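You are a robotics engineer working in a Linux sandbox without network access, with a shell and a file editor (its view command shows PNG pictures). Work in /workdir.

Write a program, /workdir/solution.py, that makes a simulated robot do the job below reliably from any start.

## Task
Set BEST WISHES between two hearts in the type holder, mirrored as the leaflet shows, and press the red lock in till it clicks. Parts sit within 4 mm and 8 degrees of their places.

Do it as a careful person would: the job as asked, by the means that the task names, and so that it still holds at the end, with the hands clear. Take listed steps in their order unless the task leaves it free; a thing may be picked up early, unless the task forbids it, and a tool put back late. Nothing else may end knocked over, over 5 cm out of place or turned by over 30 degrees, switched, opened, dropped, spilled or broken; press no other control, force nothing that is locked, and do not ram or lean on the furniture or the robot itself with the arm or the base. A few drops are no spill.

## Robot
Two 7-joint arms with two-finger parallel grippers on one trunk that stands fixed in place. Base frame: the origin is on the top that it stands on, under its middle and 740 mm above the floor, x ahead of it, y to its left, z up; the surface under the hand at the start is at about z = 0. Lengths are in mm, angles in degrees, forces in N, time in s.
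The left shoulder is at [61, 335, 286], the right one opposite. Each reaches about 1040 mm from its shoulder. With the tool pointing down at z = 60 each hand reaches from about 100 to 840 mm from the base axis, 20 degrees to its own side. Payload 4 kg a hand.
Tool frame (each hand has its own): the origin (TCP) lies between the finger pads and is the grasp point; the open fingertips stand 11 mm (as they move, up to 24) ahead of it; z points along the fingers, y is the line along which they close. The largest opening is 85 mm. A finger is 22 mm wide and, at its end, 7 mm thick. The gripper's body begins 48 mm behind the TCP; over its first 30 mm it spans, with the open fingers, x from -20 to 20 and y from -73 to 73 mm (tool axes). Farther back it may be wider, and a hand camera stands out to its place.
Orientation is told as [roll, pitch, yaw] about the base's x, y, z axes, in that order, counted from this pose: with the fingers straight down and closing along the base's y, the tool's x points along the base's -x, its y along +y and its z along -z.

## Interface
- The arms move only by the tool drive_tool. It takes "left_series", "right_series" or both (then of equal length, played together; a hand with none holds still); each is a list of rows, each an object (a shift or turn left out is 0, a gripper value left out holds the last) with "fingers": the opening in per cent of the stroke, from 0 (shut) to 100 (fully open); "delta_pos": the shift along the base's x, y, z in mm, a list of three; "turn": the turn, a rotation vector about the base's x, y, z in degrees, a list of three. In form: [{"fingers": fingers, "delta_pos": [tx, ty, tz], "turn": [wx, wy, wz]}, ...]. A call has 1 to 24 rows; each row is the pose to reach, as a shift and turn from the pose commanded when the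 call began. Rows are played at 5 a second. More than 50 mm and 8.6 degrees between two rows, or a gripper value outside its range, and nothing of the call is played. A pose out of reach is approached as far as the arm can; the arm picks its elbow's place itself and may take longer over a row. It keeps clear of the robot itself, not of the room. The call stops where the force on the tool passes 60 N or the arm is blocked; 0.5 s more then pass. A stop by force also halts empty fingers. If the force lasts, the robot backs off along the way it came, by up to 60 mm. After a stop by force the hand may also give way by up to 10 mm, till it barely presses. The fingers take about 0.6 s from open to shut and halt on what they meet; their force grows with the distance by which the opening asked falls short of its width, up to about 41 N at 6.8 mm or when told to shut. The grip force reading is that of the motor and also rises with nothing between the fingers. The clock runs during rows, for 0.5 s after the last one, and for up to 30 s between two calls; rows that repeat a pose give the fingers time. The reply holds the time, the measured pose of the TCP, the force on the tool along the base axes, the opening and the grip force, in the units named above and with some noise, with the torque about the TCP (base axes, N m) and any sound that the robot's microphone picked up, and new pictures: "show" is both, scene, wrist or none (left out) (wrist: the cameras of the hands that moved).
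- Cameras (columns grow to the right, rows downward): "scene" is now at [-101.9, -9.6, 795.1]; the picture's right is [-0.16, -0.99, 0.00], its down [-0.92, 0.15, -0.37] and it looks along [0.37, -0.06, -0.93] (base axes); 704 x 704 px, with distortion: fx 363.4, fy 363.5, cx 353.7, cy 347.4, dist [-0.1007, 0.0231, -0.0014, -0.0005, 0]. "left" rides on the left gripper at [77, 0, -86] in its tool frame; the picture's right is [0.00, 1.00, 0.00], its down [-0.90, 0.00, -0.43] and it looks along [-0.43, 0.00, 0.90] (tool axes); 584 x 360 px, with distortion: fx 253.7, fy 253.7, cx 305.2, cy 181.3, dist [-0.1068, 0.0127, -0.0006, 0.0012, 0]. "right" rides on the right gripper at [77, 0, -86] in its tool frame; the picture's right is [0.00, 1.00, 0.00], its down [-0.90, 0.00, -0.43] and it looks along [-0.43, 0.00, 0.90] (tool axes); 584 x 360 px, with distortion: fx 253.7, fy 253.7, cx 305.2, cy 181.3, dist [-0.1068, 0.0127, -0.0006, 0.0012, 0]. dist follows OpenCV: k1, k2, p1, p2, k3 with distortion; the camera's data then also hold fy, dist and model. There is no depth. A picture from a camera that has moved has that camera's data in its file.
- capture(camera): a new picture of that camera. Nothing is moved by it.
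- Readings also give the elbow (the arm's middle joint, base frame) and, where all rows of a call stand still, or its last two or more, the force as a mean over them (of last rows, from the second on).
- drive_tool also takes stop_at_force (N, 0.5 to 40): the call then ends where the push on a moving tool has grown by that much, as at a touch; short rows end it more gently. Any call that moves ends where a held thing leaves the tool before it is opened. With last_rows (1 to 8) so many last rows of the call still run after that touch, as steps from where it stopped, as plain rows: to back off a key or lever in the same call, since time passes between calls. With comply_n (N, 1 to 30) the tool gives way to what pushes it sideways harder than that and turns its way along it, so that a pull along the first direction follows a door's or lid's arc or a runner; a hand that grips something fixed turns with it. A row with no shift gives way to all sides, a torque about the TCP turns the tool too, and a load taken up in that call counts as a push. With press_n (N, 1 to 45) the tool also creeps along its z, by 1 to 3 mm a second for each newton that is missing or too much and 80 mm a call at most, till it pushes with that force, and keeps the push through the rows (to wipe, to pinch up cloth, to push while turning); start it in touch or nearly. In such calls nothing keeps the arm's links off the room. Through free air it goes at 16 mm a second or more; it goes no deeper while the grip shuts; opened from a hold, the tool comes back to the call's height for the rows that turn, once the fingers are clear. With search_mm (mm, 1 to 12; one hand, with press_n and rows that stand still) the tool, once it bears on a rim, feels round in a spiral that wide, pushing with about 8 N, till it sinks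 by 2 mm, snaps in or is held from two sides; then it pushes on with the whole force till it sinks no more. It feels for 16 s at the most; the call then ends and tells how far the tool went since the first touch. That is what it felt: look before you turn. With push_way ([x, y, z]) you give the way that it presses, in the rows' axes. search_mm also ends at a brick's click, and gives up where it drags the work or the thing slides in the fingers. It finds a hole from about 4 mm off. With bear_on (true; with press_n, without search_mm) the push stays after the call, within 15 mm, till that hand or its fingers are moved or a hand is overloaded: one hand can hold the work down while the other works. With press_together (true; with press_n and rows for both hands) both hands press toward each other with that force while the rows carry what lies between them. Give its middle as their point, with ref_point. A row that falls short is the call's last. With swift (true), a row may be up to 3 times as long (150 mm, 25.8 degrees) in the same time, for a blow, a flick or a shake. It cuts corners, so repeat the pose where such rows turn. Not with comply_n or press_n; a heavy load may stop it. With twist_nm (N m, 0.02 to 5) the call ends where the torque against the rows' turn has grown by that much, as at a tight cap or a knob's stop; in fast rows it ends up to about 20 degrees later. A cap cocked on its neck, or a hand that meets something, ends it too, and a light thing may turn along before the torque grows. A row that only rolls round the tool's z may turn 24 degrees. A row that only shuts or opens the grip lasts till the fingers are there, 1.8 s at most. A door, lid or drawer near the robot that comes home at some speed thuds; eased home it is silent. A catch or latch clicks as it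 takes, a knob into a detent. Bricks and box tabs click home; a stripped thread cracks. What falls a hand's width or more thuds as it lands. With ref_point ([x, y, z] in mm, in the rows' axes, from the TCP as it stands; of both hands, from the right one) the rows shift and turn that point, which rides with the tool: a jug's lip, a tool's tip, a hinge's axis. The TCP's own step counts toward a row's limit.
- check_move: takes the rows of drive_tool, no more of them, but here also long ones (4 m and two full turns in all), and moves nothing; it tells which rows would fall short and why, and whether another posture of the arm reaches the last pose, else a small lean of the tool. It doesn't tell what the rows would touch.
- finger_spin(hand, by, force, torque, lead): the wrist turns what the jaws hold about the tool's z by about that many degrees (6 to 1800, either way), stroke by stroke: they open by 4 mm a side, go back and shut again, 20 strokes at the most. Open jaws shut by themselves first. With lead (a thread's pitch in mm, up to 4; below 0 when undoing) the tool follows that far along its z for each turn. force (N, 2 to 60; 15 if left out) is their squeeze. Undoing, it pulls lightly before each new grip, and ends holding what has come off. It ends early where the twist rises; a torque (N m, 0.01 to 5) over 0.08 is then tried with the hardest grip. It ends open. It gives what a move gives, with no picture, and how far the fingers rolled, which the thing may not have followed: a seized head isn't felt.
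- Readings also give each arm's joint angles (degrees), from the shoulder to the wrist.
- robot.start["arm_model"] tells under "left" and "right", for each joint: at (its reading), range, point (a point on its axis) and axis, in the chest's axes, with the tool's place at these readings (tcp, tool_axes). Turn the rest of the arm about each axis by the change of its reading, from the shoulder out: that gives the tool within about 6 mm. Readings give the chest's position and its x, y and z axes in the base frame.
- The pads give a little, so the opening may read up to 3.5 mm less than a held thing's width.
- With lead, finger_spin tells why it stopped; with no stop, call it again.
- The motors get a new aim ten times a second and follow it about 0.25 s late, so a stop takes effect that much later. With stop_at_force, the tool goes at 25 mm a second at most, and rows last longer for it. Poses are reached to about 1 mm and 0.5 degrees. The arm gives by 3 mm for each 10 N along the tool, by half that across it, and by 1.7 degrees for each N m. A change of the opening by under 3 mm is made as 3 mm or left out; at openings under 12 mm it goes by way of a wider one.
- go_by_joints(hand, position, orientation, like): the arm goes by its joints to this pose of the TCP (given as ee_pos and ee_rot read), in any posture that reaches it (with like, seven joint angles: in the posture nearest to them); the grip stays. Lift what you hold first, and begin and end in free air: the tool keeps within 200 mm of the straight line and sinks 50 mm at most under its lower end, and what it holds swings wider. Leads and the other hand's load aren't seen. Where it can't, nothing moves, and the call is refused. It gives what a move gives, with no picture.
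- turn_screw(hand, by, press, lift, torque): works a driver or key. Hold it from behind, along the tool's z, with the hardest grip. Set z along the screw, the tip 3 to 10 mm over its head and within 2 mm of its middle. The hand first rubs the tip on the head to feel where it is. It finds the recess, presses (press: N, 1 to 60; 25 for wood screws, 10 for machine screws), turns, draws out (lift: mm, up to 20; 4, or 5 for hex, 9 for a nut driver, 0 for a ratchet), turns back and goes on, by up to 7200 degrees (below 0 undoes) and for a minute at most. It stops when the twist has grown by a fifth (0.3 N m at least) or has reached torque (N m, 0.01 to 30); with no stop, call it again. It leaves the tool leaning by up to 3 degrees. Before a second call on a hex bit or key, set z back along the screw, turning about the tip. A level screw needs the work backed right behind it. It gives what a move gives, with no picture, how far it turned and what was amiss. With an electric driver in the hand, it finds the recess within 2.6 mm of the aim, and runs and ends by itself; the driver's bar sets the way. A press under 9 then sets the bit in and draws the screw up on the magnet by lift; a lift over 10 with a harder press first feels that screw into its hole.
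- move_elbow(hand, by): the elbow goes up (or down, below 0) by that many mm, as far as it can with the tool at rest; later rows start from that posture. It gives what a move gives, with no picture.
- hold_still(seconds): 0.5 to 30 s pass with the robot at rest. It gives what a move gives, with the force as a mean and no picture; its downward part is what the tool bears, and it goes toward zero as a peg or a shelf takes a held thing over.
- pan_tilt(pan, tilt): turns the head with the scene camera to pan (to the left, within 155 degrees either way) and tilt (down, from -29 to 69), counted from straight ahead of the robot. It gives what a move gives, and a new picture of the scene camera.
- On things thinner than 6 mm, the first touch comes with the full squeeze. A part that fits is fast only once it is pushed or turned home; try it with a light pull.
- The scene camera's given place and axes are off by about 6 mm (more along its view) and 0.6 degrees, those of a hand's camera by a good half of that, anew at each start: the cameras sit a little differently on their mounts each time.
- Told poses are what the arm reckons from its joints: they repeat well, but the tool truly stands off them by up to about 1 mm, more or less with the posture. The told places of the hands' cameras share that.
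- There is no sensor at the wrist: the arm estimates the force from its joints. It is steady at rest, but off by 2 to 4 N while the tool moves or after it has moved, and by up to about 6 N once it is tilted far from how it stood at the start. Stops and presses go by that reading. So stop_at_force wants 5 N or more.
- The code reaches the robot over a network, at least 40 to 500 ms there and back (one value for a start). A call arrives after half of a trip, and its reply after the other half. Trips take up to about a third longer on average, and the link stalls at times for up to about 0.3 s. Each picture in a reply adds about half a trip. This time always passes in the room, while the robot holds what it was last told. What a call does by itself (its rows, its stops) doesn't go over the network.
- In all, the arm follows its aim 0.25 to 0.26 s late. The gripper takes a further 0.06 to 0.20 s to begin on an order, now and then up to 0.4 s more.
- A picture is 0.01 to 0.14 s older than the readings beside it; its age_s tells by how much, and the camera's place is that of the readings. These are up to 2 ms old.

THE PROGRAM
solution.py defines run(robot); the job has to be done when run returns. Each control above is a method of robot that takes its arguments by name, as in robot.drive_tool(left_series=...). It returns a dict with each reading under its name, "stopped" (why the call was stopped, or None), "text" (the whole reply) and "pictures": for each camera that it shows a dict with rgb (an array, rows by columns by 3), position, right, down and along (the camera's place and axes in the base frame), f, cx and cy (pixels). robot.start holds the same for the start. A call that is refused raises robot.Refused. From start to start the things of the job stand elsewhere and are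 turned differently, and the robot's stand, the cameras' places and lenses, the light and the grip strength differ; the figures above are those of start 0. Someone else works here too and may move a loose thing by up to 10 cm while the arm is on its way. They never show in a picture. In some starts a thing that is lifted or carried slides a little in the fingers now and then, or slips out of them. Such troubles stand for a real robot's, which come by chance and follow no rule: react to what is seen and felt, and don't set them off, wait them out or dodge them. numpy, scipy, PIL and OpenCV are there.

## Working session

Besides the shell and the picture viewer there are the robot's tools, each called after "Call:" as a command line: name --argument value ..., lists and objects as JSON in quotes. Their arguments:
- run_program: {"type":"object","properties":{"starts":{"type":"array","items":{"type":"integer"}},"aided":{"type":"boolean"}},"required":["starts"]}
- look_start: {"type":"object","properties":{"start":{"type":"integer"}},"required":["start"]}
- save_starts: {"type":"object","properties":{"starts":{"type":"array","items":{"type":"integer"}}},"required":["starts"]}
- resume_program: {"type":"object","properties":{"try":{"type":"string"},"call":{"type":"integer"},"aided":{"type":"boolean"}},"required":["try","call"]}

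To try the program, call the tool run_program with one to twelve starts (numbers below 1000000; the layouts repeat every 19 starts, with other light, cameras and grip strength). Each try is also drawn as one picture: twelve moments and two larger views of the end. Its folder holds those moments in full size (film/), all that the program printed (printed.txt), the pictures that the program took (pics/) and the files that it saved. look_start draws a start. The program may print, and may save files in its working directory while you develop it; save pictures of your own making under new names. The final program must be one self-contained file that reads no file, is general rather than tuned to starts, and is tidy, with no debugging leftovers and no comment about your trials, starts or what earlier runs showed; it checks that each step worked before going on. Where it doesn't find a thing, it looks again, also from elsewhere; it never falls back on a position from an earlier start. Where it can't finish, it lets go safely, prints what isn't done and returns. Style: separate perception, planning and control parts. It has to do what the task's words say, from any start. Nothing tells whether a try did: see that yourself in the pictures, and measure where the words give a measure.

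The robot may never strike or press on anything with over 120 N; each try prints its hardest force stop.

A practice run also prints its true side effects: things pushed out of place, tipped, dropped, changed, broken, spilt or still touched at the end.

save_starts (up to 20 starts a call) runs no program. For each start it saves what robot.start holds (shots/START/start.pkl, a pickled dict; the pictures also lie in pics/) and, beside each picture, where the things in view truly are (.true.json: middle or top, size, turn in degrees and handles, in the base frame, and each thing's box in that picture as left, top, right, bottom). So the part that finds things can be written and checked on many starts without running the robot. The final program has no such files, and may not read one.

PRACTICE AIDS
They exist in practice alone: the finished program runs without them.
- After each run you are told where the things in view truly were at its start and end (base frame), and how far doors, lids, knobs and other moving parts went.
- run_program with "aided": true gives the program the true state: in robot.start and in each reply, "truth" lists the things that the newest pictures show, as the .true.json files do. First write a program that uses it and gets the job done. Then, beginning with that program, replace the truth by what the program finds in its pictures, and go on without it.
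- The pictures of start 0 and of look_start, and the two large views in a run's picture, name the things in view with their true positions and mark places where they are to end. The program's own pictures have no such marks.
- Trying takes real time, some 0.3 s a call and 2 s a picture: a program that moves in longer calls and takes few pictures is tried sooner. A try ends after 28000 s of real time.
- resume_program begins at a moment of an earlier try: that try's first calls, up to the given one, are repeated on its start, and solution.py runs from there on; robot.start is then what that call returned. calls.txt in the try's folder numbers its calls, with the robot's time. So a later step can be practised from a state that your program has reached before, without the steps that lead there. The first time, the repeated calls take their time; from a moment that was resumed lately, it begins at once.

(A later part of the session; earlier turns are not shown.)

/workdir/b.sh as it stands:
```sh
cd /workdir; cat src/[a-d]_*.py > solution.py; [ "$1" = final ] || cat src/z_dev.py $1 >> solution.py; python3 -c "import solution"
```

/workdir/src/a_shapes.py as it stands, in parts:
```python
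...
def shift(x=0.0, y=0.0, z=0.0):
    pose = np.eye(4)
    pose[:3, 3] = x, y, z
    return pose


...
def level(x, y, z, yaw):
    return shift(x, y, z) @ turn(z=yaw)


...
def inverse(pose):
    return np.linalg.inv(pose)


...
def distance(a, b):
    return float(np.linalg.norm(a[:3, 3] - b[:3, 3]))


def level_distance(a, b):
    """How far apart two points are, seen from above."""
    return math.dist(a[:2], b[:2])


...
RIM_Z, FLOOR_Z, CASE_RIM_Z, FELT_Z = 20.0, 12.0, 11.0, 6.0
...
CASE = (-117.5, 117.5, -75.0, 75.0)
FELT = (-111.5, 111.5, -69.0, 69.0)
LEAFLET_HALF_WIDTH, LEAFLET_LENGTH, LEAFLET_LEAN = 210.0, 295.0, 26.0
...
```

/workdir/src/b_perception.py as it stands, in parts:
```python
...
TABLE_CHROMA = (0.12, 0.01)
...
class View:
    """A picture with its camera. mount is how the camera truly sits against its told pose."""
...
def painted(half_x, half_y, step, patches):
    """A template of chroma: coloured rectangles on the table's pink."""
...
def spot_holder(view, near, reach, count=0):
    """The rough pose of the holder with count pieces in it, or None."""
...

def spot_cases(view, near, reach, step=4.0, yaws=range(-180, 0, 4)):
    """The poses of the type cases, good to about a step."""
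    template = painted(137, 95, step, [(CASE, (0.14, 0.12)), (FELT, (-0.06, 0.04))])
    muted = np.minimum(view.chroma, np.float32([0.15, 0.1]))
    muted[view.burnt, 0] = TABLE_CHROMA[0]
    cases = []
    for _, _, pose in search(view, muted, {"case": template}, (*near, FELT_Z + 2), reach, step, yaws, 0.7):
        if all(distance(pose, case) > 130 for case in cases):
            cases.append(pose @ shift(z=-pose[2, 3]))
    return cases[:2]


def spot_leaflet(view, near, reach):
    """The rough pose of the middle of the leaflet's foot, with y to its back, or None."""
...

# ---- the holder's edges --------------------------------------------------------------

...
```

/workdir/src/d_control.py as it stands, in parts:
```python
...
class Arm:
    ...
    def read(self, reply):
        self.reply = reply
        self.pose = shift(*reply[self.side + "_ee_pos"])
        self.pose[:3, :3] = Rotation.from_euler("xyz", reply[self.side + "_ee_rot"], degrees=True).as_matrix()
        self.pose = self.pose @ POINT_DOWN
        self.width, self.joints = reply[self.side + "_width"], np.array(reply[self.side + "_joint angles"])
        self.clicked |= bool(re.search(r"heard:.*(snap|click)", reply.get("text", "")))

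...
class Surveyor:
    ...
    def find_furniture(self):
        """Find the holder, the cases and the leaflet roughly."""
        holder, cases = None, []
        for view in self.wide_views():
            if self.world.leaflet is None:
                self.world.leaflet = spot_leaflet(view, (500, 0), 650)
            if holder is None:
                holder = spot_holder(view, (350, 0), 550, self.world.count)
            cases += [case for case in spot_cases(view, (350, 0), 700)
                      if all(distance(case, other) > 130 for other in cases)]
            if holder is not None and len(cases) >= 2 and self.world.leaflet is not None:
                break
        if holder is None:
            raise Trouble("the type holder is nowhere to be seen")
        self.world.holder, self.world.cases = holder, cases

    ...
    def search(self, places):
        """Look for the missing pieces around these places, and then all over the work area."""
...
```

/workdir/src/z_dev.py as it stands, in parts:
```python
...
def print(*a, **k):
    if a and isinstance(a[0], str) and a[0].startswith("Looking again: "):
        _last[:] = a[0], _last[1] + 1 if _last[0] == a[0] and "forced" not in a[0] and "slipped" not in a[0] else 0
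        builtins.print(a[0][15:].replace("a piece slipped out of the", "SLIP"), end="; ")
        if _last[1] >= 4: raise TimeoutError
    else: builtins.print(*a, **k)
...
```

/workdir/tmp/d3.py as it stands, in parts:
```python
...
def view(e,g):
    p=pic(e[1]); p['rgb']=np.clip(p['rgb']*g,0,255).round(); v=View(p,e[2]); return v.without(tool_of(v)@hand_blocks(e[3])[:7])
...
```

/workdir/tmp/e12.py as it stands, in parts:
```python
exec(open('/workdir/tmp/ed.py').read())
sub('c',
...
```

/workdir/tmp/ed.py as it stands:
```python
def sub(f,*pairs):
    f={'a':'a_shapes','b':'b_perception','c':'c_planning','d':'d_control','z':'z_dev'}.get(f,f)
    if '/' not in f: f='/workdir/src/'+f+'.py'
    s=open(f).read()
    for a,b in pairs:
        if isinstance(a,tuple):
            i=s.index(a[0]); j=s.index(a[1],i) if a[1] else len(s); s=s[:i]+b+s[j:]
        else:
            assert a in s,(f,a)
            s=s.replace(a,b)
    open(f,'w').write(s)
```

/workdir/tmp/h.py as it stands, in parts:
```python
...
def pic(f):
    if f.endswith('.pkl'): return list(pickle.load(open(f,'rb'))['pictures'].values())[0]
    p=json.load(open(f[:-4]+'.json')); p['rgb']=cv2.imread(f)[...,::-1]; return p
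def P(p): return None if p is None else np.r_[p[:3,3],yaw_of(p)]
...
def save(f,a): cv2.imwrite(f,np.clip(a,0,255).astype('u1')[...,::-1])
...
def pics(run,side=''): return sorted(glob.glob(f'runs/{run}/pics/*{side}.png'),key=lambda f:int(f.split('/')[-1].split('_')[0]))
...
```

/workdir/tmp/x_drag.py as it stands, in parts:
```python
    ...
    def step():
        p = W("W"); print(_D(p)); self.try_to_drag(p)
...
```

Call:
run_program --starts '[19,25,1026,1027,1031,1037,1020,1013]'

```text
start 19: the program ran to its end; ended at 776 s after 378 calls; force stops 0; side effects: none; picture: runs/023_start19/film.png
truly, at the start (base frame, mm): type holder middle [409.0, -50.0, 11.0], turned -90.0 degrees; heart type middle [417.0, -284.0, 18.0], turned -115.0 degrees; letter b type middle [200.0, 265.0, 18.0], turned -110.0 degrees; letter e type middle [368.0, -376.0, 18.0], turned -118.0 degrees; letter s type middle [186.0, 214.0, 18.0], turned -101.0 degrees; letter t type middle [393.0, -330.0, 18.0], turned -120.0 degrees; word space middle [214.0, 315.0, 16.0], turned -103.0 degrees; letter w type middle [230.0, 148.0, 18.0], turned -110.0 degrees; letter i type middle [291.0, -394.0, 18.0], turned -118.0 degrees; letter s type middle [272.0, 298.0, 18.0], turned -101.0 degrees; letter h type middle [340.0, -302.0, 18.0], turned -120.0 degrees; letter e type middle [244.0, 198.0, 18.0], turned -103.0 degrees; letter s type middle [364.0, -256.0, 18.0], turned -122.0 degrees; heart type middle [172.0, 164.0, 18.0], turned -106.0 degrees; spring lock middle [344.0, -422.0, 22.0], turned -118.0 degrees; leaflet middle [666.0, 19.0, 133.0], turned -92.0 degrees
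truly, at the end (base frame, mm): type holder middle [409.0, -50.0, 11.0], turned -90.0 degrees; heart type middle [371.0, 22.0, 24.0], turned -90.0 degrees; letter b type middle [372.0, -130.0, 24.0], turned -90.0 degrees; letter e type middle [371.0, -7.0, 24.0], turned -90.0 degrees; letter s type middle [371.0, -35.0, 24.0], turned -90.0 degrees; letter t type middle [372.0, -90.0, 24.0], turned -90.0 degrees; word space middle [372.0, -77.0, 22.0], turned -90.0 degrees; letter w type middle [372.0, -61.0, 24.0], turned -90.0 degrees; letter i type middle [371.0, -46.0, 24.0], turned -90.0 degrees; letter s type middle [371.0, -104.0, 24.0], turned -90.0 degrees; letter h type middle [371.0, -21.0, 24.0], turned -90.0 degrees; letter e type middle [372.0, -117.0, 24.0], turned -90.0 degrees; letter s type middle [371.0, 6.0, 24.0], turned -90.0 degrees; heart type middle [372.0, -146.0, 24.0], turned -90.0 degrees; spring lock middle [371.0, 45.0, 28.0], turned -90.0 degrees; letter o type middle [315.0, -348.0, 18.0], turned -120.0 degrees
[13 t=567] the lock did not go down to its place; (put 0) [13 t=630] the lock is not where it was; (pressed True ) The line is set and the lock has clicked.
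t 776

start 25: the program ran to its end; ended at 1148 s after 572 calls; force stops 0; side effects: none; picture: runs/023_start25/film.png
truly, at the start (base frame, mm): type holder middle [213.0, -66.0, 11.0], turned 12.0 degrees; heart type middle [308.0, -251.0, 18.0], turned -89.0 degrees; letter b type middle [325.0, 279.0, 18.0], turned -110.0 degrees; letter e type middle [304.0, -355.0, 18.0], turned -92.0 degrees; letter s type middle [311.0, 229.0, 18.0], turned -101.0 degrees; letter t type middle [306.0, -303.0, 18.0], turned -94.0 degrees; word space middle [339.0, 329.0, 16.0], turned -103.0 degrees; letter w type middle [355.0, 163.0, 18.0], turned -110.0 degrees; letter i type middle [242.0, -405.0, 18.0], turned -92.0 degrees; letter s type middle [397.0, 313.0, 18.0], turned -101.0 degrees; letter h type middle [246.0, -301.0, 18.0], turned -94.0 degrees; letter e type middle [369.0, 213.0, 18.0], turned -103.0 degrees; letter s type middle [248.0, -249.0, 18.0], turned -96.0 degrees; heart type middle [297.0, 179.0, 18.0], turned -106.0 degrees; spring lock middle [302.0, -407.0, 22.0], turned -92.0 degrees; letter a type middle [383.0, 263.0, 18.0], turned -101.0 degrees
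truly, at the end (base frame, mm): type holder middle [213.0, -66.0, 11.0], turned 12.0 degrees; heart type middle [150.0, -118.0, 24.0], turned 12.0 degrees; letter b type middle [298.0, -87.0, 24.0], turned 12.0 degrees; letter e type middle [178.0, -112.0, 24.0], turned 12.0 degrees; letter s type middle [273.0, -92.0, 24.0], turned 12.0 degrees; letter t type middle [260.0, -95.0, 24.0], turned 12.0 degrees; word space middle [247.0, -98.0, 22.0], turned 12.0 degrees; letter w type middle [231.0, -101.0, 24.0], turned 12.0 degrees; letter i type middle [216.0, -104.0, 24.0], turned 12.0 degrees; letter s type middle [206.0, -107.0, 24.0], turned 12.0 degrees; letter h type middle [192.0, -109.0, 24.0], turned 12.0 degrees; letter e type middle [285.0, -90.0, 24.0], turned 12.0 degrees; letter s type middle [166.0, -115.0, 24.0], turned 12.0 degrees; heart type middle [314.0, -84.0, 24.0], turned 12.0 degrees; spring lock middle [128.0, -122.0, 28.0], turned 12.0 degrees; letter o type middle [244.0, -353.0, 18.0], turned -94.0 degrees
(put 15) [11 t=624] SLIP left hand; (put 0) (lock off) [14 t=935] the lock is not seen in its place; (misjudged 20 20.9) (pressed True ) The line is set and the lock has clicked.
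t 1148

start 1026: the program ran to its end; ended at 560 s after 306 calls; force stops 0; side effects: none; picture: runs/023_start1026/film.png
truly, at the start (base frame, mm): type holder middle [409.0, -50.0, 11.0], turned -90.0 degrees; heart type middle [417.0, -284.0, 18.0], turned -115.0 degrees; letter b type middle [200.0, 265.0, 18.0], turned -110.0 degrees; letter e type middle [368.0, -376.0, 18.0], turned -118.0 degrees; letter s type middle [186.0, 214.0, 18.0], turned -101.0 degrees; letter t type middle [393.0, -330.0, 18.0], turned -120.0 degrees; word space middle [214.0, 315.0, 16.0], turned -103.0 degrees; letter w type middle [230.0, 148.0, 18.0], turned -110.0 degrees; letter i type middle [291.0, -394.0, 18.0], turned -118.0 degrees; letter s type middle [272.0, 298.0, 18.0], turned -101.0 degrees; letter h type middle [340.0, -302.0, 18.0], turned -120.0 degrees; letter e type middle [244.0, 198.0, 18.0], turned -103.0 degrees; letter s type middle [364.0, -256.0, 18.0], turned -122.0 degrees; heart type middle [172.0, 164.0, 18.0], turned -106.0 degrees; spring lock middle [344.0, -422.0, 22.0], turned -118.0 degrees; leaflet middle [666.0, 19.0, 133.0], turned -92.0 degrees
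truly, at the end (base frame, mm): type holder middle [409.0, -50.0, 11.0], turned -90.0 degrees; heart type middle [371.0, 22.0, 24.0], turned -89.0 degrees; letter b type middle [372.0, -130.0, 24.0], turned -90.0 degrees; letter e type middle [371.0, -7.0, 24.0], turned -89.0 degrees; letter s type middle [371.0, -35.0, 24.0], turned -89.0 degrees; letter t type middle [372.0, -90.0, 24.0], turned -89.0 degrees; word space middle [371.0, -77.0, 22.0], turned -89.0 degrees; letter w type middle [372.0, -61.0, 24.0], turned -89.0 degrees; letter i type middle [372.0, -46.0, 24.0], turned -89.0 degrees; letter s type middle [372.0, -104.0, 24.0], turned -89.0 degrees; letter h type middle [371.0, -21.0, 24.0], turned -89.0 degrees; letter e type middle [372.0, -117.0, 24.0], turned -90.0 degrees; letter s type middle [371.0, 6.0, 24.0], turned -89.0 degrees; heart type middle [372.0, -146.0, 24.0], turned -90.0 degrees; spring lock middle [371.0, 45.0, 28.0], turned -90.0 degrees; letter o type middle [315.0, -348.0, 18.0], turned -120.0 degrees
(pressed True ) The line is set and the lock has clicked.
t 560

start 1027: the program ran to its end; ended at 245 s after 104 calls; force stops 0; side effects: none; picture: runs/023_start1027/film.png
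truly, at the start (base frame, mm): type holder middle [412.0, -74.0, 11.0], turned -99.0 degrees; heart type middle [403.0, -318.0, 18.0], turned -94.0 degrees; letter b type middle [210.0, 236.0, 18.0], turned -98.0 degrees; letter e type middle [391.0, -421.0, 18.0], turned -97.0 degrees; letter s type middle [207.0, 184.0, 18.0], turned -89.0 degrees; letter t type middle [397.0, -369.0, 18.0], turned -99.0 degrees; word space middle [214.0, 288.0, 16.0], turned -91.0 degrees; letter w type middle [263.0, 128.0, 18.0], turned -98.0 degrees; letter i type middle [325.0, -466.0, 18.0], turned -97.0 degrees; letter s type middle [274.0, 284.0, 18.0], turned -89.0 degrees; letter h type middle [337.0, -362.0, 18.0], turned -99.0 degrees; letter e type middle [267.0, 180.0, 18.0], turned -91.0 degrees; letter s type middle [343.0, -311.0, 18.0], turned -101.0 degrees; heart type middle [203.0, 133.0, 18.0], turned -94.0 degrees; spring lock middle [384.0, -473.0, 22.0], turned -97.0 degrees; leaflet middle [645.0, 14.0, 133.0], turned -91.0 degrees
truly, at the end (base frame, mm): type holder middle [412.0, -74.0, 11.0], turned -99.0 degrees; heart type middle [403.0, -318.0, 18.0], turned -94.0 degrees; letter b type middle [210.0, 236.0, 18.0], turned -98.0 degrees; letter e type middle [391.0, -421.0, 18.0], turned -97.0 degrees; letter s type middle [207.0, 184.0, 18.0], turned -89.0 degrees; letter t type middle [397.0, -369.0, 18.0], turned -99.0 degrees; word space middle [214.0, 288.0, 16.0], turned -91.0 degrees; letter w type middle [263.0, 128.0, 18.0], turned -98.0 degrees; letter i type middle [325.0, -466.0, 18.0], turned -97.0 degrees; letter s type middle [274.0, 284.0, 18.0], turned -89.0 degrees; letter h type middle [337.0, -362.0, 18.0], turned -99.0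 degrees; letter e type middle [267.0, 180.0, 18.0], turned -91.0 degrees; letter s type middle [343.0, -311.0, 18.0], turned -101.0 degrees; heart type middle [203.0, 133.0, 18.0], turned -94.0 degrees; spring lock middle [384.0, -473.0, 22.0], turned -97.0 degrees; letter o type middle [331.0, -414.0, 18.0], turned -99.0 degrees
[0 t=108] no hand gets over the holder or a case; [0 t=141] no hand gets over the holder or a case; [0 t=172] no hand gets over the holder or a case; [0 t=206] no hand gets over the holder or a case; [0 t=237] no hand gets over the holder or a case; Not done: setting heart, B, E, S, T, word space, W, I, S, H, E, S, heart, lock; pressing the lock home; checking the finished line.
time limit
t 244

start 1031: the program ran to its end; ended at 834 s after 389 calls; force stops 0; side effects: none; picture: runs/023_start1031/film.png
truly, at the start (base frame, mm): type holder middle [363.0, -79.0, 11.0], turned 178.0 degrees; heart type middle [295.0, -244.0, 18.0], turned -58.0 degrees; letter b type middle [331.0, 189.0, 18.0], turned -110.0 degrees; letter e type middle [345.0, -335.0, 18.0], turned -61.0 degrees; letter s type middle [317.0, 139.0, 18.0], turned -101.0 degrees; letter t type middle [320.0, -290.0, 18.0], turned -63.0 degrees; word space middle [345.0, 239.0, 16.0], turned -103.0 degrees; letter w type middle [360.0, 72.0, 18.0], turned -110.0 degrees; letter i type middle [318.0, -410.0, 18.0], turned -61.0 degrees; letter s type middle [402.0, 222.0, 18.0], turned -101.0 degrees; letter h type middle [267.0, -319.0, 18.0], turned -63.0 degrees; letter e type middle [374.0, 122.0, 18.0], turned -103.0 degrees; letter s type middle [242.0, -273.0, 18.0], turned -65.0 degrees; heart type middle [302.0, 88.0, 18.0],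 turned -106.0 degrees; spring lock middle [370.0, -381.0, 22.0], turned -61.0 degrees; letter a type middle [388.0, 172.0, 18.0], turned -101.0 degrees
truly, at the end (base frame, mm): type holder middle [363.0, -80.0, 11.0], turned 178.0 degrees; heart type middle [436.0, -44.0, 24.0], turned 178.0 degrees; letter b type middle [285.0, -39.0, 24.0], turned 178.0 degrees; letter e type middle [408.0, -43.0, 24.0], turned 178.0 degrees; letter s type middle [379.0, -43.0, 24.0], turned 178.0 degrees; letter t type middle [324.0, -41.0, 24.0], turned 178.0 degrees; word space middle [337.0, -41.0, 22.0], turned 178.0 degrees; letter w type middle [353.0, -42.0, 24.0], turned 178.0 degrees; letter i type middle [368.0, -42.0, 24.0], turned 178.0 degrees; letter s type middle [310.0, -40.0, 24.0], turned 178.0 degrees; letter h type middle [394.0, -42.0, 24.0], turned 178.0 degrees; letter e type middle [298.0, -40.0, 24.0], turned 178.0 degrees; letter s type middle [420.0, -43.0, 24.0], turned 178.0 degrees; heart type middle [268.0, -39.0, 24.0], turned 178.0 degrees; spring lock middle [459.0, -44.0, 28.0], turned 179.0 degrees; letter o type middle [292.0, -364.0, 18.0], turned -63.0 degrees
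[6 t=314] the W is not where it was; [9 t=531] SLIP left hand; (pressed True ) The line is set and the lock has clicked.
t 833

start 1037: the program ran to its end; ended at 721 s after 357 calls; force stops 0; side effects: none; picture: runs/023_start1037/film.png
truly, at the start (base frame, mm): type holder middle [335.0, -62.0, 11.0], turned 22.0 degrees; heart type middle [363.0, -256.0, 18.0], turned -69.0 degrees; letter b type middle [190.0, 217.0, 18.0], turned -99.0 degrees; letter e type middle [395.0, -355.0, 18.0], turned -72.0 degrees; letter s type middle [186.0, 166.0, 18.0], turned -90.0 degrees; letter t type middle [379.0, -306.0, 18.0], turned -74.0 degrees; word space middle [195.0, 269.0, 16.0], turned -92.0 degrees; letter w type middle [240.0, 108.0, 18.0], turned -99.0 degrees; letter i type middle [353.0, -423.0, 18.0], turned -72.0 degrees; letter s type middle [255.0, 263.0, 18.0], turned -90.0 degrees; letter h type middle [322.0, -324.0, 18.0], turned -74.0 degrees; letter e type middle [245.0, 160.0, 18.0], turned -92.0 degrees; letter s type middle [306.0, -274.0, 18.0], turned -76.0 degrees; heart type middle [181.0, 114.0, 18.0], turned -95.0 degrees; spring lock middle [411.0, -405.0, 22.0], turned -72.0 degrees; letter a type middle [250.0, 212.0, 18.0], turned -90.0 degrees
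truly, at the end (base frame, mm): type holder middle [251.0, -31.0, 11.0], turned 20.0 degrees; heart type middle [195.0, -92.0, 24.0], turned 20.0 degrees; letter b type middle [338.0, -40.0, 24.0], turned 20.0 degrees; letter e type middle [222.0, -82.0, 24.0], turned 20.0 degrees; letter s type middle [314.0, -48.0, 24.0], turned 20.0 degrees; letter t type middle [301.0, -53.0, 24.0], turned 20.0 degrees; word space middle [289.0, -58.0, 22.0], turned 20.0 degrees; letter w type middle [274.0, -63.0, 24.0], turned 20.0 degrees; letter i type middle [260.0, -69.0, 24.0], turned 20.0 degrees; letter s type middle [249.0, -72.0, 24.0], turned 20.0 degrees; letter h type middle [235.0, -77.0, 24.0], turned 20.0 degrees; letter e type middle [326.0, -44.0, 24.0], turned 20.0 degrees; letter s type middle [210.0, -86.0, 24.0], turned 20.0 degrees; heart type middle [354.0, -34.0, 24.0], turned 20.0 degrees; spring lock middle [175.0, -99.0, 28.0], turned 20.0 degrees; letter o type middle [338.0, -374.0, 18.0], turned -74.0 degrees
[0 t=36] the left camera's views of the holder do not agree; (pressed True ) The line is set and the lock has clicked.
t 721

start 1020: the program ran to its end; ended at 798 s after 424 calls; force stops 0; side effects: none; picture: runs/023_start1020/film.png
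truly, at the start (base frame, mm): type holder middle [300.0, -52.0, 11.0], turned -94.0 degrees; heart type middle [398.0, -282.0, 18.0], turned -66.0 degrees; letter b type middle [243.0, 247.0, 18.0], turned -97.0 degrees; letter e type middle [436.0, -379.0, 18.0], turned -69.0 degrees; letter s type middle [240.0, 195.0, 18.0], turned -88.0 degrees; letter t type middle [417.0, -331.0, 18.0], turned -71.0 degrees; word space middle [246.0, 298.0, 16.0], turned -90.0 degrees; letter w type middle [298.0, 140.0, 18.0], turned -97.0 degrees; letter i type middle [399.0, -449.0, 18.0], turned -69.0 degrees; letter s type middle [306.0, 295.0, 18.0], turned -88.0 degrees; letter h type middle [361.0, -352.0, 18.0], turned -71.0 degrees; letter e type middle [300.0, 192.0, 18.0], turned -90.0 degrees; letter s type middle [342.0, -304.0, 18.0], turned -73.0 degrees; heart type middle [238.0, 143.0, 18.0], turned -93.0 degrees; spring lock middle [455.0, -427.0, 22.0], turned -69.0 degrees; leaflet middle [586.0, 32.0, 133.0], turned -82.0 degrees
truly, at the end (base frame, mm): type holder middle [301.0, -52.0, 11.0], turned -94.0 degrees; heart type middle [268.0, 23.0, 24.0], turned -94.0 degrees; letter b type middle [257.0, -129.0, 24.0], turned -94.0 degrees; letter e type middle [266.0, -6.0, 24.0], turned -94.0 degrees; letter s type middle [264.0, -34.0, 24.0], turned -94.0 degrees; letter t type middle [260.0, -89.0, 24.0], turned -94.0 degrees; word space middle [261.0, -76.0, 22.0], turned -94.0 degrees; letter w type middle [262.0, -60.0, 24.0], turned -94.0 degrees; letter i type middle [263.0, -45.0, 24.0], turned -94.0 degrees; letter s type middle [259.0, -103.0, 24.0], turned -94.0 degrees; letter h type middle [265.0, -20.0, 24.0], turned -94.0 degrees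; letter e type middle [258.0, -116.0, 24.0], turned -94.0 degrees; letter s type middle [267.0, 7.0, 24.0], turned -94.0 degrees; heart type middle [256.0, -145.0, 24.0], turned -94.0 degrees; spring lock middle [269.0, 45.0, 28.0], turned -94.0 degrees; letter o type middle [380.0, -401.0, 18.0], turned -71.0 degrees
[5 t=263] SLIP right hand; (put 63) (pressed True ) The line is set and the lock has clicked.
t 798

start 1013: the program ran to its end; ended at 825 s after 370 calls; force stops 0; side effects: none; picture: runs/023_start1013/film.png
truly, at the start (base frame, mm): type holder middle [213.0, -66.0, 11.0], turned 12.0 degrees; heart type middle [308.0, -251.0, 18.0], turned -89.0 degrees; letter b type middle [325.0, 279.0, 18.0], turned -110.0 degrees; letter e type middle [304.0, -355.0, 18.0], turned -92.0 degrees; letter s type middle [311.0, 229.0, 18.0], turned -101.0 degrees; letter t type middle [306.0, -303.0, 18.0], turned -94.0 degrees; word space middle [339.0, 329.0, 16.0], turned -103.0 degrees; letter w type middle [355.0, 163.0, 18.0], turned -110.0 degrees; letter i type middle [242.0, -405.0, 18.0], turned -92.0 degrees; letter s type middle [397.0, 313.0, 18.0], turned -101.0 degrees; letter h type middle [246.0, -301.0, 18.0], turned -94.0 degrees; letter e type middle [369.0, 213.0, 18.0], turned -103.0 degrees; letter s type middle [248.0, -249.0, 18.0], turned -96.0 degrees; heart type middle [297.0, 179.0, 18.0], turned -106.0 degrees; spring lock middle [302.0, -407.0, 22.0], turned -92.0 degrees; leaflet middle [574.0, -20.0, 133.0], turned -90.0 degrees
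truly, at the end (base frame, mm): type holder middle [280.0, -6.0, 11.0], turned 11.0 degrees; heart type middle [216.0, -57.0, 24.0], turned 11.0 degrees; letter b type middle [365.0, -28.0, 24.0], turned 11.0 degrees; letter e type middle [244.0, -52.0, 24.0], turned 11.0 degrees; letter s type middle [272.0, -47.0, 24.0], turned 11.0 degrees; letter t type middle [326.0, -36.0, 24.0], turned 11.0 degrees; word space middle [313.0, -39.0, 22.0], turned 11.0 degrees; letter w type middle [298.0, -41.0, 24.0], turned 11.0 degrees; letter i type middle [283.0, -44.0, 24.0], turned 11.0 degrees; letter s type middle [340.0, -33.0, 24.0], turned 11.0 degrees; letter h type middle [258.0, -49.0, 24.0], turned 11.0 degrees; letter e type middle [353.0, -31.0, 24.0], turned 11.0 degrees; letter s type middle [232.0, -54.0, 24.0], turned 11.0 degrees; heart type middle [382.0, -25.0, 24.0], turned 11.0 degrees; spring lock middle [195.0, -61.0, 28.0], turned 11.0 degrees; letter o type middle [244.0, -353.0, 18.0], turned -94.0 degrees
(put 15) (pressed True ) The line is set and the lock has clicked.
t 824
```

```bash
cd /workdir; grep -vE '^\s*[0-9.]+ [lr] ' runs/023_start1027/log.txt | cut -c1-330 | head -40; echo ----; n=$(grep -n 'did not go down' runs/023_start19/log.txt | head -1 | cut -d: -f1); sed -n "$((n-14)),$((n+8))p" runs/023_start19/log.txt | tr -s ' ' | cut -c1-260; n=$(grep -n 'lock is not where' runs/023_start19/log.txt | head -1 | cut -d: -f1); sed -n "$((n-8)),$((n))p" runs/023_start19/log.txt | tr -s ' ' | cut -c1-260
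```

```text
   JOINTS left None [-27.1, 2.8, 2.1, 97.6, 0.0, 79.6, 99.3]
   JOINTS right None [-21.0, 2.9, 8.6, 97.5, -0.3, 79.9, 99.4]
   spot [384.28 -71.24   0.   -99.  ]
   look left look_from<calibrate<take_stock 2
   look left look_from<calibrate<take_stock 3
   look left look_from<calibrate<take_stock 4
   look left look_from<calibrate<take_stock 5
   spot [374.4  -69.67   0.   -99.  ]
   mount (array([ 1.6 , -1.19,  3.95]), array([ 0.39, -0.16,  0.22]), array([374.13, -68.91,   0.  , -99.04]))
   JOINTS left None [-19.1, 2.8, 10.8, 97.6, -0.8, 79.8, 100.2]
   look right look_from<calibrate<take_stock 6
   look right look_from<calibrate<take_stock 7
   look right look_from<calibrate<take_stock 8
   look right look_from<calibrate<take_stock 9
   spot [374.92 -63.97   0.   -99.  ]
   mount (array([-1.59, -0.46,  1.31]), array([ 0.01, -0.34, -0.28]), array([375.05, -68.59,   0.  , -99.01]))
   look right look_from<look_over<survey_holder 10
   look right look_from<look_over<survey_holder 11
   spot [375.05 -68.59   0.   -99.  ]
   holder [375.3  -68.44   0.   -99.  ] [-0.2   0.23  0.    0.  ]
   JOINTS right None [-26.1, 2.9, 3.0, 97.5, 0.1, 79.6, 99.1]
   look left look_from<look_over<survey_case 12
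   found [('heart', [203.0, 132.0, 6.0, -93.0], 0.992), ('word space', [216.0, 288.0, 6.0, 89.0], 0.989), ('A', [271.0, 231.0, 6.0, -89.0], 0.984), ('W', [263.0, 128.0, 6.0, -98.0], 0.983), ('E', [267.0, 180.0, 6.0, -92.0], 0.98), ('S', [275.0, 283.0, 6.0, -88.0], 0.98), ('S', [207.0, 184.0, 6.0, 92.0], 0.973), ('B', [211.0, 236
TROUBLE 0 no hand gets over the holder or a case
STEP done w 0
   spot [384.28 -71.24   0.   -99.  ]
   look right look_from<look_over<survey_holder 14
   look right look_from<look_over<survey_holder 15
   spot [374.79 -67.21   0.   -99.  ]
   holder [374.55 -68.37   0.   -98.99] [ 1.19 -0.05  0.    0.01]
   look left look_from<look_over<survey_case 16
   found [('word space', [215.0, 287.0, 6.0, 88.0], 0.995), ('heart', [203.0, 132.0, 6.0, -94.0], 0.988), ('W', [263.0, 127.0, 6.0, -98.0], 0.974), ('S', [207.0, 184.0, 6.0, 91.0], 0.966), ('B', [211.0, 236.0, 6.0, -99.0], 0.965), ('A', [270.0, 231.0, 6.0, -89.0], 0.964), ('E', [266.0, 179.0, 6.0, -92.0], 0.956), ('S', [274.0, 2
TROUBLE 0 no hand gets over the holder or a case
STEP done w 0
   spot [384.28 -71.24   0.   -99.  ]
   look right look_from<look_over<survey_holder 18
   look right look_from<look_over<survey_holder 19
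   spot [374.4  -69.67   0.   -99.  ]
   holder [375.43 -68.53   0.   -98.95] [-1.3   0.84  0.    0.05]
   look left look_from<look_over<survey_case 20
----
 541.3 r arrive<travel<pick 17 [ 346.1 -420. 78.6 -119.2] err [-0.21 -0.23 -0.4 ] F [-0.1 -0.6 0.7] w 36.0 j [-35 25 -22 131 21 26 56] 
 look right pick<try_to_set<set_next 79
 piece pick lock 0.977 d [0.04 0.21 0. ] [0. 0. 0.27] inH [371.56 -28.8 6. -29.31]
 545.3 r feel_to<take<pick 14 [ 346.6 -420.3 40. -118.7] err [ 0.14 -0.39 0. ] F [ 0.5 -0.8 0.1] w 36.0 j [-30 31 -16 133 26 18 52] {'stop_at_force': 9} 
 547.3 r set_jaws<take<pick 4 [ 346.7 -420.3 40.1 -118.7] err [ 0.24 -0.39 0.1 ] F [ 0.6 -1. 0.2] w 20.8 j [-30 31 -16 133 26 18 52] 
 549.5 r arrive<move<pick 7 [ 346.9 -419.8 79. -118.7] err [0.44 0.11 0. ] F [ 0.4 0.4 -0.6] w 20.8 j [-35 25 -22 131 21 27 57] 
 557.2 r arrive<travel<insert 31 [371.8 49.5 78.9 -89.5] err [-0.07 -0.22 -0.2 ] F [ 0.5 -2.3 -0.4] w 20.8 j [ 34 43 -26 95 23 48 20] 
 look right confirm_holder<insert<_insert 80
 holder [372.28 -50.17 0. -89.73] [ 0.22 -0.11 0. -0.02]
 559.8 r feel_to<insert<_insert 7 [371.7 49. 61.1 -89.5] err [-0.11 -0.5 -0. ] F [ 0.2 -0.2 -0.9] w 20.8 j [ 35 44 -25 96 24 45 20] {'stop_at_force': 9} 
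 look right confirm_holder<insert<_insert 81
 holder [372.96 -49.94 0. -89.36] [-0.23 0.68 0. 0.37]
 564.1 r insert<_insert<try_to_set 15 [376. 45. 50.9 -89.41] err [ 1.59 -0.45 2.65] F [0.6 0.7 0. ] w 20.8 j [ 28 50 -30 88 19 53 29] {'stop_at_force': 7} ["stopped in row 15 (right hand): the force on the tool changed by as much as was asked; the commanded po
 567.4 r insert<_insert<try_to_set 13 [371.3 47.4 47.2 -89.6] err [-0.56 0.18 2.75] F [-4.7 -2.3 6.1] w 20.8 j [ 35 46 -24 96 24 44 20] {'stop_at_force': 14} 
TROUBLE 13 the lock did not go down to its place
STEP done set_next 13
 569.6 r arrive<move<rise 7 [371.9 47. 82.2 -89.5] err [ 0.04 -0.22 -0.3 ] F [ 0.1 -0.9 -1.7] w 20.8 j [ 34 42 -26 95 23 48 21] 
 577.4 r arrive<travel<put_down 31 [ 346.6 -419.7 85.1 -118.9] err [0.14 0.21 0.1 ] F [-0.7 0.2 -0.3] w 20.8 j [-35 24 -22 130 19 28 59] 
 581.2 r feel_to<put_down<let_go 15 [ 346.4 -419.7 46. -118.9] err [-0.06 0.21 0. ] F [-0.3 -0.1 0.4] w 20.8 j [-30 30 -16 133 24 20 55] {'stop_at_force': 9} 
 583.7 r touch<put_down<let_go 8 [ 346.5 -419.9 40.1 -118.9] err [0.04 0.01 3.1 ] F [-0.3 -0.5 0. ] w 20.8 j [-29 31 -15 133 24 18 54] {'stop_at_force': 6} ["stopped in row 8 (right hand): the force on the tool changed by as much as was asked; the commanded po
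 585.5 r set_jaws<release<put_down 4 [ 346.5 -419.9 40. -118.9] err [ 0. 0. -0.1] F [-0.1 -0.6 -0.3] w 30.1 j [-29 31 -15 133 24 18 54] 
 587.6 r arrive<move<rise 7 [ 346.5 -419.6 74.6 -118.9] err [0. 0.3 0.04] F [ 1.2 -2.3 -0.1] w 30.1 j [-34 26 -20 131 20 26 58] 
 593.5 r arrive<travel<look_from 24 [411.6 -79.4 139.8 0.5] err [ 0.31 0.11 -0.2 ] F [ 0.8 -1.5 -0.8] w 70.1 j [ 1 40 -54 102 38 58 110] 
 look right look_from<look_over<survey_case 85
 found [('O', [317.0, -348.0, 6.0, -100.0], 0.99), ('lock', [346.0, -422.0, 6.0, 59.0], 0.977)]
 piece stands_in_place word space 0.878 d [ 0.23 -0.41 0. ] [ 0. 0. -2.48] inH [27.13 -0.41 12. -2.48]
STOCK 13 missing {}
STEP done w 13
 630.4 r arrive<travel<pick 19 [ 346.4 -420.3 79. -120.6] err [-0.3 0.25 0. ] F [-0.1 -0.8 -0.5] w 36.0 j [-12 23 8 132 -8 26 86] 
 look right pick<try_to_set<set_next 86
 piece pick lock 0.5 d [-0. 0. 0.] [0. 0. 0.] inH [372.35 -28.18 6. -30.83]
TROUBLE 13 the lock is not where it was
```

View /workdir/runs/023_start1027/film.png

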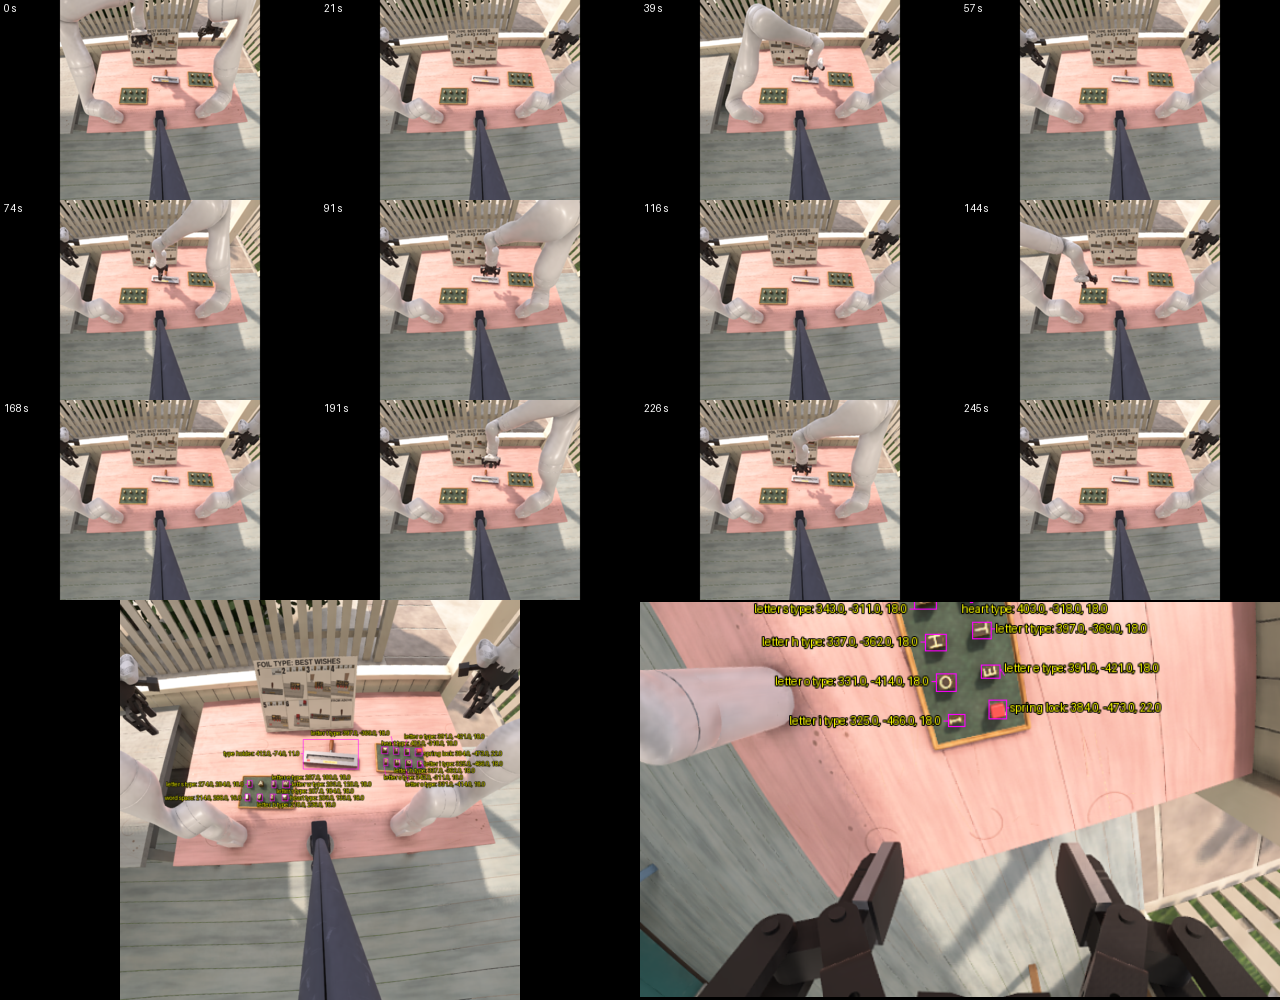

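```bash
cd /workdir && ls runs/023_start1027/pics | head -8; head -c 900 shots/1027/pics/000_scene.true.json; cat > tmp/f1.py <<'EOF'
from h import *
v=View(pic('runs/023_start1027/pics/001_scene.png'))
print([P(c) for c in spot_cases(v,(350,0),700)],P(spot_leaflet(v,(500,0),650)))
m=np.minimum(v.chroma,np.float32([.15,.1])); m2=m.copy(); m2[v.burnt,0]=.12
sh=lambda m:np.dstack([m[...,0]*900+100,m[...,1]*900+100,m[...,0]*0+100])
save('tmp/a.png',np.hstack([v.rgb,sh(m2)]))
EOF
python3 tmp/f1.py; python3 tmp/last.py 2 1 023_start19:86,85 >/dev/null 2>&1; cp tmp/a.png tmp/b.png; python3 tmp/f1.py >/dev/null; cat tmp/last.py
```

```text
000_left.json
000_left.png
000_right.json
000_right.png
000_scene.json
000_scene.png
007_scene.json
007_scene.png
{"time_s": 0.0, "things": [{"name": "type holder", "centre": [412.0, -74.0, 11.0], "size": [239.0, 136.0, 21.0], "yaw": -99.0, "tilt": 0, "foot_top_z": [0.0, 21.0], "box": [322, 245, 419, 297]}, {"name": "heart type", "centre": [403.0, -318.0, 18.0], "size": [19.0, 21.0, 23.0], "yaw": -94.0, "tilt": 0, "foot_top_z": [6.0, 29.0], "box": [460, 258, 471, 270]}, {"name": "letter b type", "centre": [210.0, 236.0, 18.0], "size": [14.0, 21.0, 23.0], "yaw": -98.0, "tilt": 0, "foot_top_z": [6.0, 29.0], "box": [241, 341, 250, 353]}, {"name": "letter e type", "centre": [391.0, -421.0, 18.0], "size": [12.0, 21.0, 23.0], "yaw": -97.0, "tilt": 0, "foot_top_z": [6.0, 29.0], "box": [500, 261, 509, 273]}, {"name": "letter s type", "centre": [207.0, 184.0, 18.0], "size": [13.0, 21.0, 23.0], "yaw": -89.0, "tilt": 0, "foot_top_z": [6.0, 29.0], "box": [264, 341, 271, 353]}, {"name": "letter t type", "centre"from h import *
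# usage: last.py cols scale run:n,n ...   (n = running number of the capture, from 1; below 0 from the end)
I=[]
for a in sys.argv[3:]:
    r,i=a.split(':'); fs=[f for f in pics(r) if not f.split('/')[-1].startswith('000')]
    for j in map(int,i.split(',')):
        f=fs[j if j<0 else j-1]
        a=cv2.imread(f)[...,::-1]; a=a[::-1,::-1] if 'scene' not in f else a[120:480,60:644]
        I.append(cv2.resize(a.copy(),None,fx=float(sys.argv[2]),fy=float(sys.argv[2]),interpolation=cv2.INTER_CUBIC))
save('tmp/a.png',grid(I,int(sys.argv[1])))Traceback (most recent call last):
  File "/workdir/tmp/f1.py", line 2, in <module>
    v=View(pic('runs/023_start1027/pics/001_scene.png'))
           ~~~^^^^^^^^^^^^^^^^^^^^^^^^^^^^^^^^^^^^^^^^^
  File "/workdir/tmp/h.py", line 7, in pic
    p=json.load(open(f[:-4]+'.json')); p['rgb']=cv2.imread(f)[...,::-1]; return p
                ~~~~^^^^^^^^^^^^^^^^
FileNotFoundError: [Errno 2] No such file or directory: 'runs/023_start1027/pics/001_scene.json'
Traceback (most recent call last):
  File "/workdir/tmp/f1.py", line 2, in <module>
    v=View(pic('runs/023_start1027/pics/001_scene.png'))
           ~~~^^^^^^^^^^^^^^^^^^^^^^^^^^^^^^^^^^^^^^^^^
  File "/workdir/tmp/h.py", line 7, in pic
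    p=json.load(open(f[:-4]+'.json')); p['rgb']=cv2.imread(f)[...,::-1]; return p
                ~~~~^^^^^^^^^^^^^^^^
FileNotFoundError: [Errno 2] No such file or directory: 'runs/023_start1027/pics/001_scene.json'
```

View /workdir/tmp/a.png

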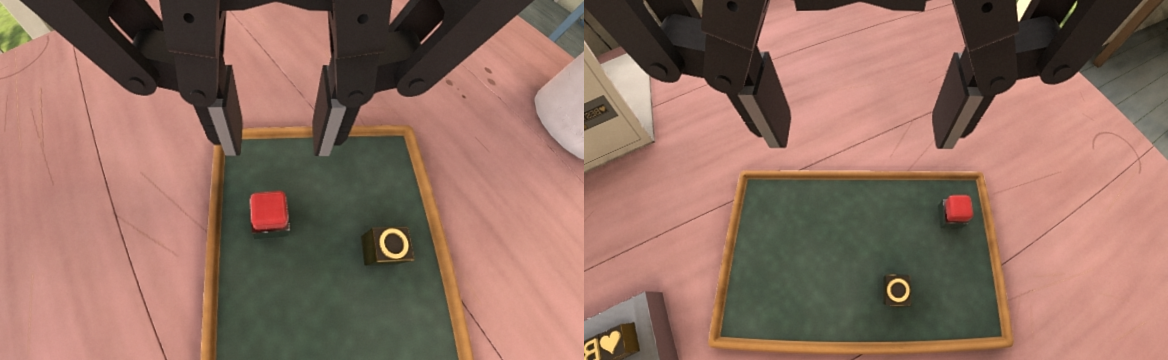

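```bash
cd /workdir && sed -i 's/001_scene/007_scene/' tmp/f1.py && python3 tmp/f1.py; python3 -c "
import json;print([(t['name'],t['centre'],t['yaw']) for t in json.load(open('shots/1027/pics/000_scene.true.json'))['things']][-6:])"
```

```text
[array([245.19, 207.78,   0.  , -92.  ]), array([ 376.65, -396.96,    0.  ,  -96.  ])] [  55.74 -452.01    0.    -80.  ]
[('letter h type', [337.0, -362.0, 18.0], -99.0), ('letter e type', [267.0, 180.0, 18.0], -91.0), ('letter s type', [343.0, -311.0, 18.0], -101.0), ('heart type', [203.0, 133.0, 18.0], -94.0), ('spring lock', [384.0, -473.0, 22.0], -97.0), ('leaflet', [645.0, 14.0, 133.0], -91.0)]
```

View /workdir/tmp/a.png

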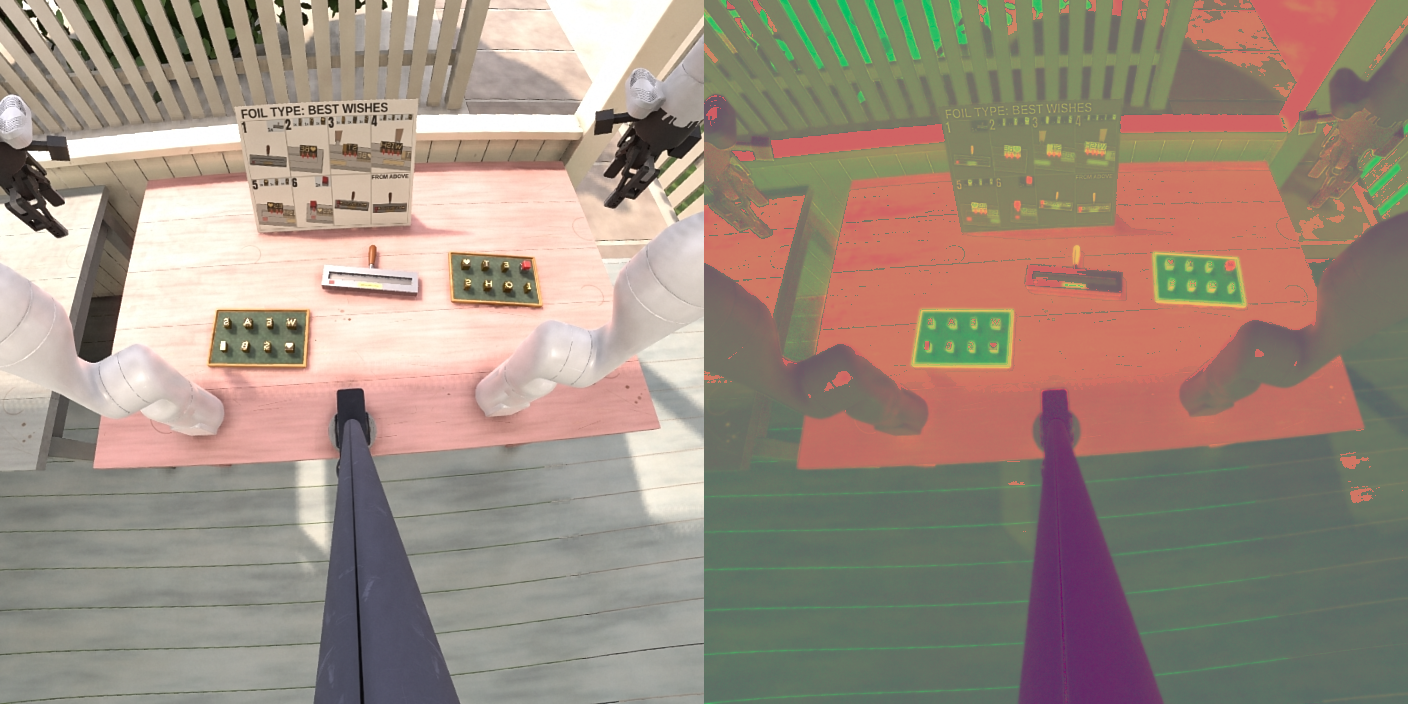

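```bash
cd /workdir && cat > tmp/f2.py <<'EOF'
from h import *
# truth per layout
TL={}
for f in glob.glob('shots/*/pics/000_scene.true.json'):
    s=int(f.split('/')[1])
    for t in json.load(open(f))['things']:
        if t['name'] in('leaflet','type holder'): TL[s%19,t['name']]=level(*t['centre'][:2],0,t['yaw'])
FS={}
for d in sorted(glob.glob('runs/0[12]*_start*')):
    fs=[f for f in pics(d[5:],'scene') if not f.split('/')[-1].startswith('000')]
    if fs and int(fs[0].split('/')[-1][:3])<12: FS[int(d.split('start')[1])]=fs[0]
def V(f,g):
    p=pic(f); p['rgb']=np.clip(p['rgb']*float(g),0,255).round(); return View(p)
if __name__=='__main__':
    print(len(FS)); print(np.array([P(TL[k]) for k in sorted(TL) if k[1]=='leaflet'])[:,[0,1,3]].T)
    print(sorted((int(np.quantile(pic(f)['rgb'][200:400,200:550,1],.7)),f.split('/')[1]) for f in glob.glob('shots/*/pics/000_scene.png'))[::-1][:60:3])
    print({s:int(np.quantile(pic(f)['rgb'][200:400,200:550,1],.7)) for s,f in FS.items()})
EOF
python3 tmp/f2.py
```

```text
32
[[ 666.  645.  591.  644.  667.  574.  546.  661.  609.  605.  657.  586.  656.  606.  586.  548.]
 [  19.   14.  -53. -123. -192.  -20.   53.   95.  -41. -133. -102.   32.  -49.  -90.    0. -110.]
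 [ -92.  -91.  -96.  -86.  -90.  -90.  -89.  -90.  -93.  -95.  -88.  -82.  -95.  -84.  -88.  -94.]]
[(227, '1027'), (177, '1018'), (173, '1038'), (169, '1039'), (167, '1021'), (164, '1015'), (162, '1000'), (158, '1008'), (153, '2'), (147, '12'), (146, '1011'), (143, '1022'), (141, '6'), (139, '1010'), (138, '15'), (136, '1005'), (133, '1007'), (131, '1004'), (127, '1023'), (115, '1037')]
{0: 165, 10: 110, 16: 136, 12: 150, 18: 153, 2: 155, 3: 140, 5: 141, 8: 173, 11: 143, 14: 166, 17: 141, 4: 133, 6: 144, 1: 171, 9: 179, 19: 134, 20: 144, 21: 190, 22: 151, 23: 155, 24: 168, 25: 179, 26: 132, 27: 140, 28: 138, 1013: 130, 1020: 162, 1026: 181, 1027: 231, 1031: 118, 1037: 116}
```

```bash
cd /workdir && cat > tmp/e13.py <<'EOF'
exec(open('/workdir/tmp/ed.py').read())
sub('b',
(('def spot_cases(',"# ---- the holder's edges"),'''def muted_chroma(view):
    """The chroma without its strongest reds and yellows, and with what is overexposed taken for table."""
    muted = np.minimum(view.chroma, np.float32([0.15, 0.1]))
    muted[view.burnt, 0] = TABLE_CHROMA[0]
    return muted


def spot_cases(view, near, reach, step=4.0, yaws=range(-180, 0, 4)):
    """The poses of the type cases, good to about a step."""
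    template = painted(137, 95, step, [(CASE, (0.14, 0.12)), (FELT, (-0.06, 0.04))])
    cases = []
    for _, _, pose in search(view, muted_chroma(view), {"case": template}, (*near, FELT_Z + 2), reach,
                             step, yaws, 0.7):
        if all(distance(pose, case) > 130 for case in cases):
            cases.append(pose @ shift(z=-pose[2, 3]))
    return cases[:2]


def spot_leaflet(view, near, reach):
    """The rough pose of the middle of the leaflet's foot, with y to its back, or None."""
    sheet, half = (-LEAFLET_HALF_WIDTH, LEAFLET_HALF_WIDTH, 0, 100), LEAFLET_HALF_WIDTH + 70
    template = painted(half, 45, 4, [(sheet, (0.04, 0.06))])
    matches = search(view, muted_chroma(view), {"leaflet": template}, (*near, 0), reach + half, 4,
                     range(-130, -49, 2), 0.55)
    return next((pose for _, _, pose in matches if level_distance(pose[:3, 3], near) < reach), None)


'''))
sub('d',('spot_leaflet(view, (500, 0), 650)','spot_leaflet(view, (600, 0), 350)'))
EOF
python3 tmp/e13.py; sh b.sh; cat > tmp/f3.py <<'EOF'
from f2 import *
for tgt in map(float,sys.argv[1:]):
    E=[];bad=[]
    for s,f in FS.items():
        q=np.quantile(pic(f)['rgb'][200:400,200:550,1],.7); v=V(f,1 if tgt==0 else max(tgt/q,1) if tgt>200 else tgt/q)
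        L=spot_leaflet(v,(600,0),350); H=spot_holder(v,(350,0),550); C=spot_cases(v,(350,0),700)
        dh=None if H is None else round(distance(H,TL[s%19,'type holder']@shift(y=-38)))
        if L is None or dh is None or dh>25 or len(C)!=2: bad.append((s,L is not None,dh,len(C)))
        if L is not None and (s%19,'leaflet') in TL: E.append(P(inverse(TL[s%19,'leaflet'])@L))
    print(tgt,'leaflet min',np.min(E,0),'max',np.max(E,0),bad,flush=True)
EOF
(python3 tmp/f3.py 0 95 > tmp/o1.txt 2>&1 & python3 tmp/f3.py 230 260; wait; cat tmp/o1.txt)
```

```text
230.0 leaflet min [-436.   -138.09    0.    -10.  ] max [256.   299.79   0.     6.  ] []
260.0 leaflet min [-446.83 -114.79    0.    -12.  ] max [261.17 150.25   0.     3.  ] [(11, False, 6, 2), (1, False, 16, 2), (1013, False, 8, 2), (1027, True, None, 2), (1037, False, 2, 2)]
0.0 leaflet min [ -14.71 -108.56    0.     -4.  ] max [ 26.64 -75.31   0.     1.  ] []
95.0 leaflet min [ -14.71 -108.56    0.     -4.  ] max [ 79.33 -75.31   0.     1.  ] [(1027, True, 10, 1)]
```

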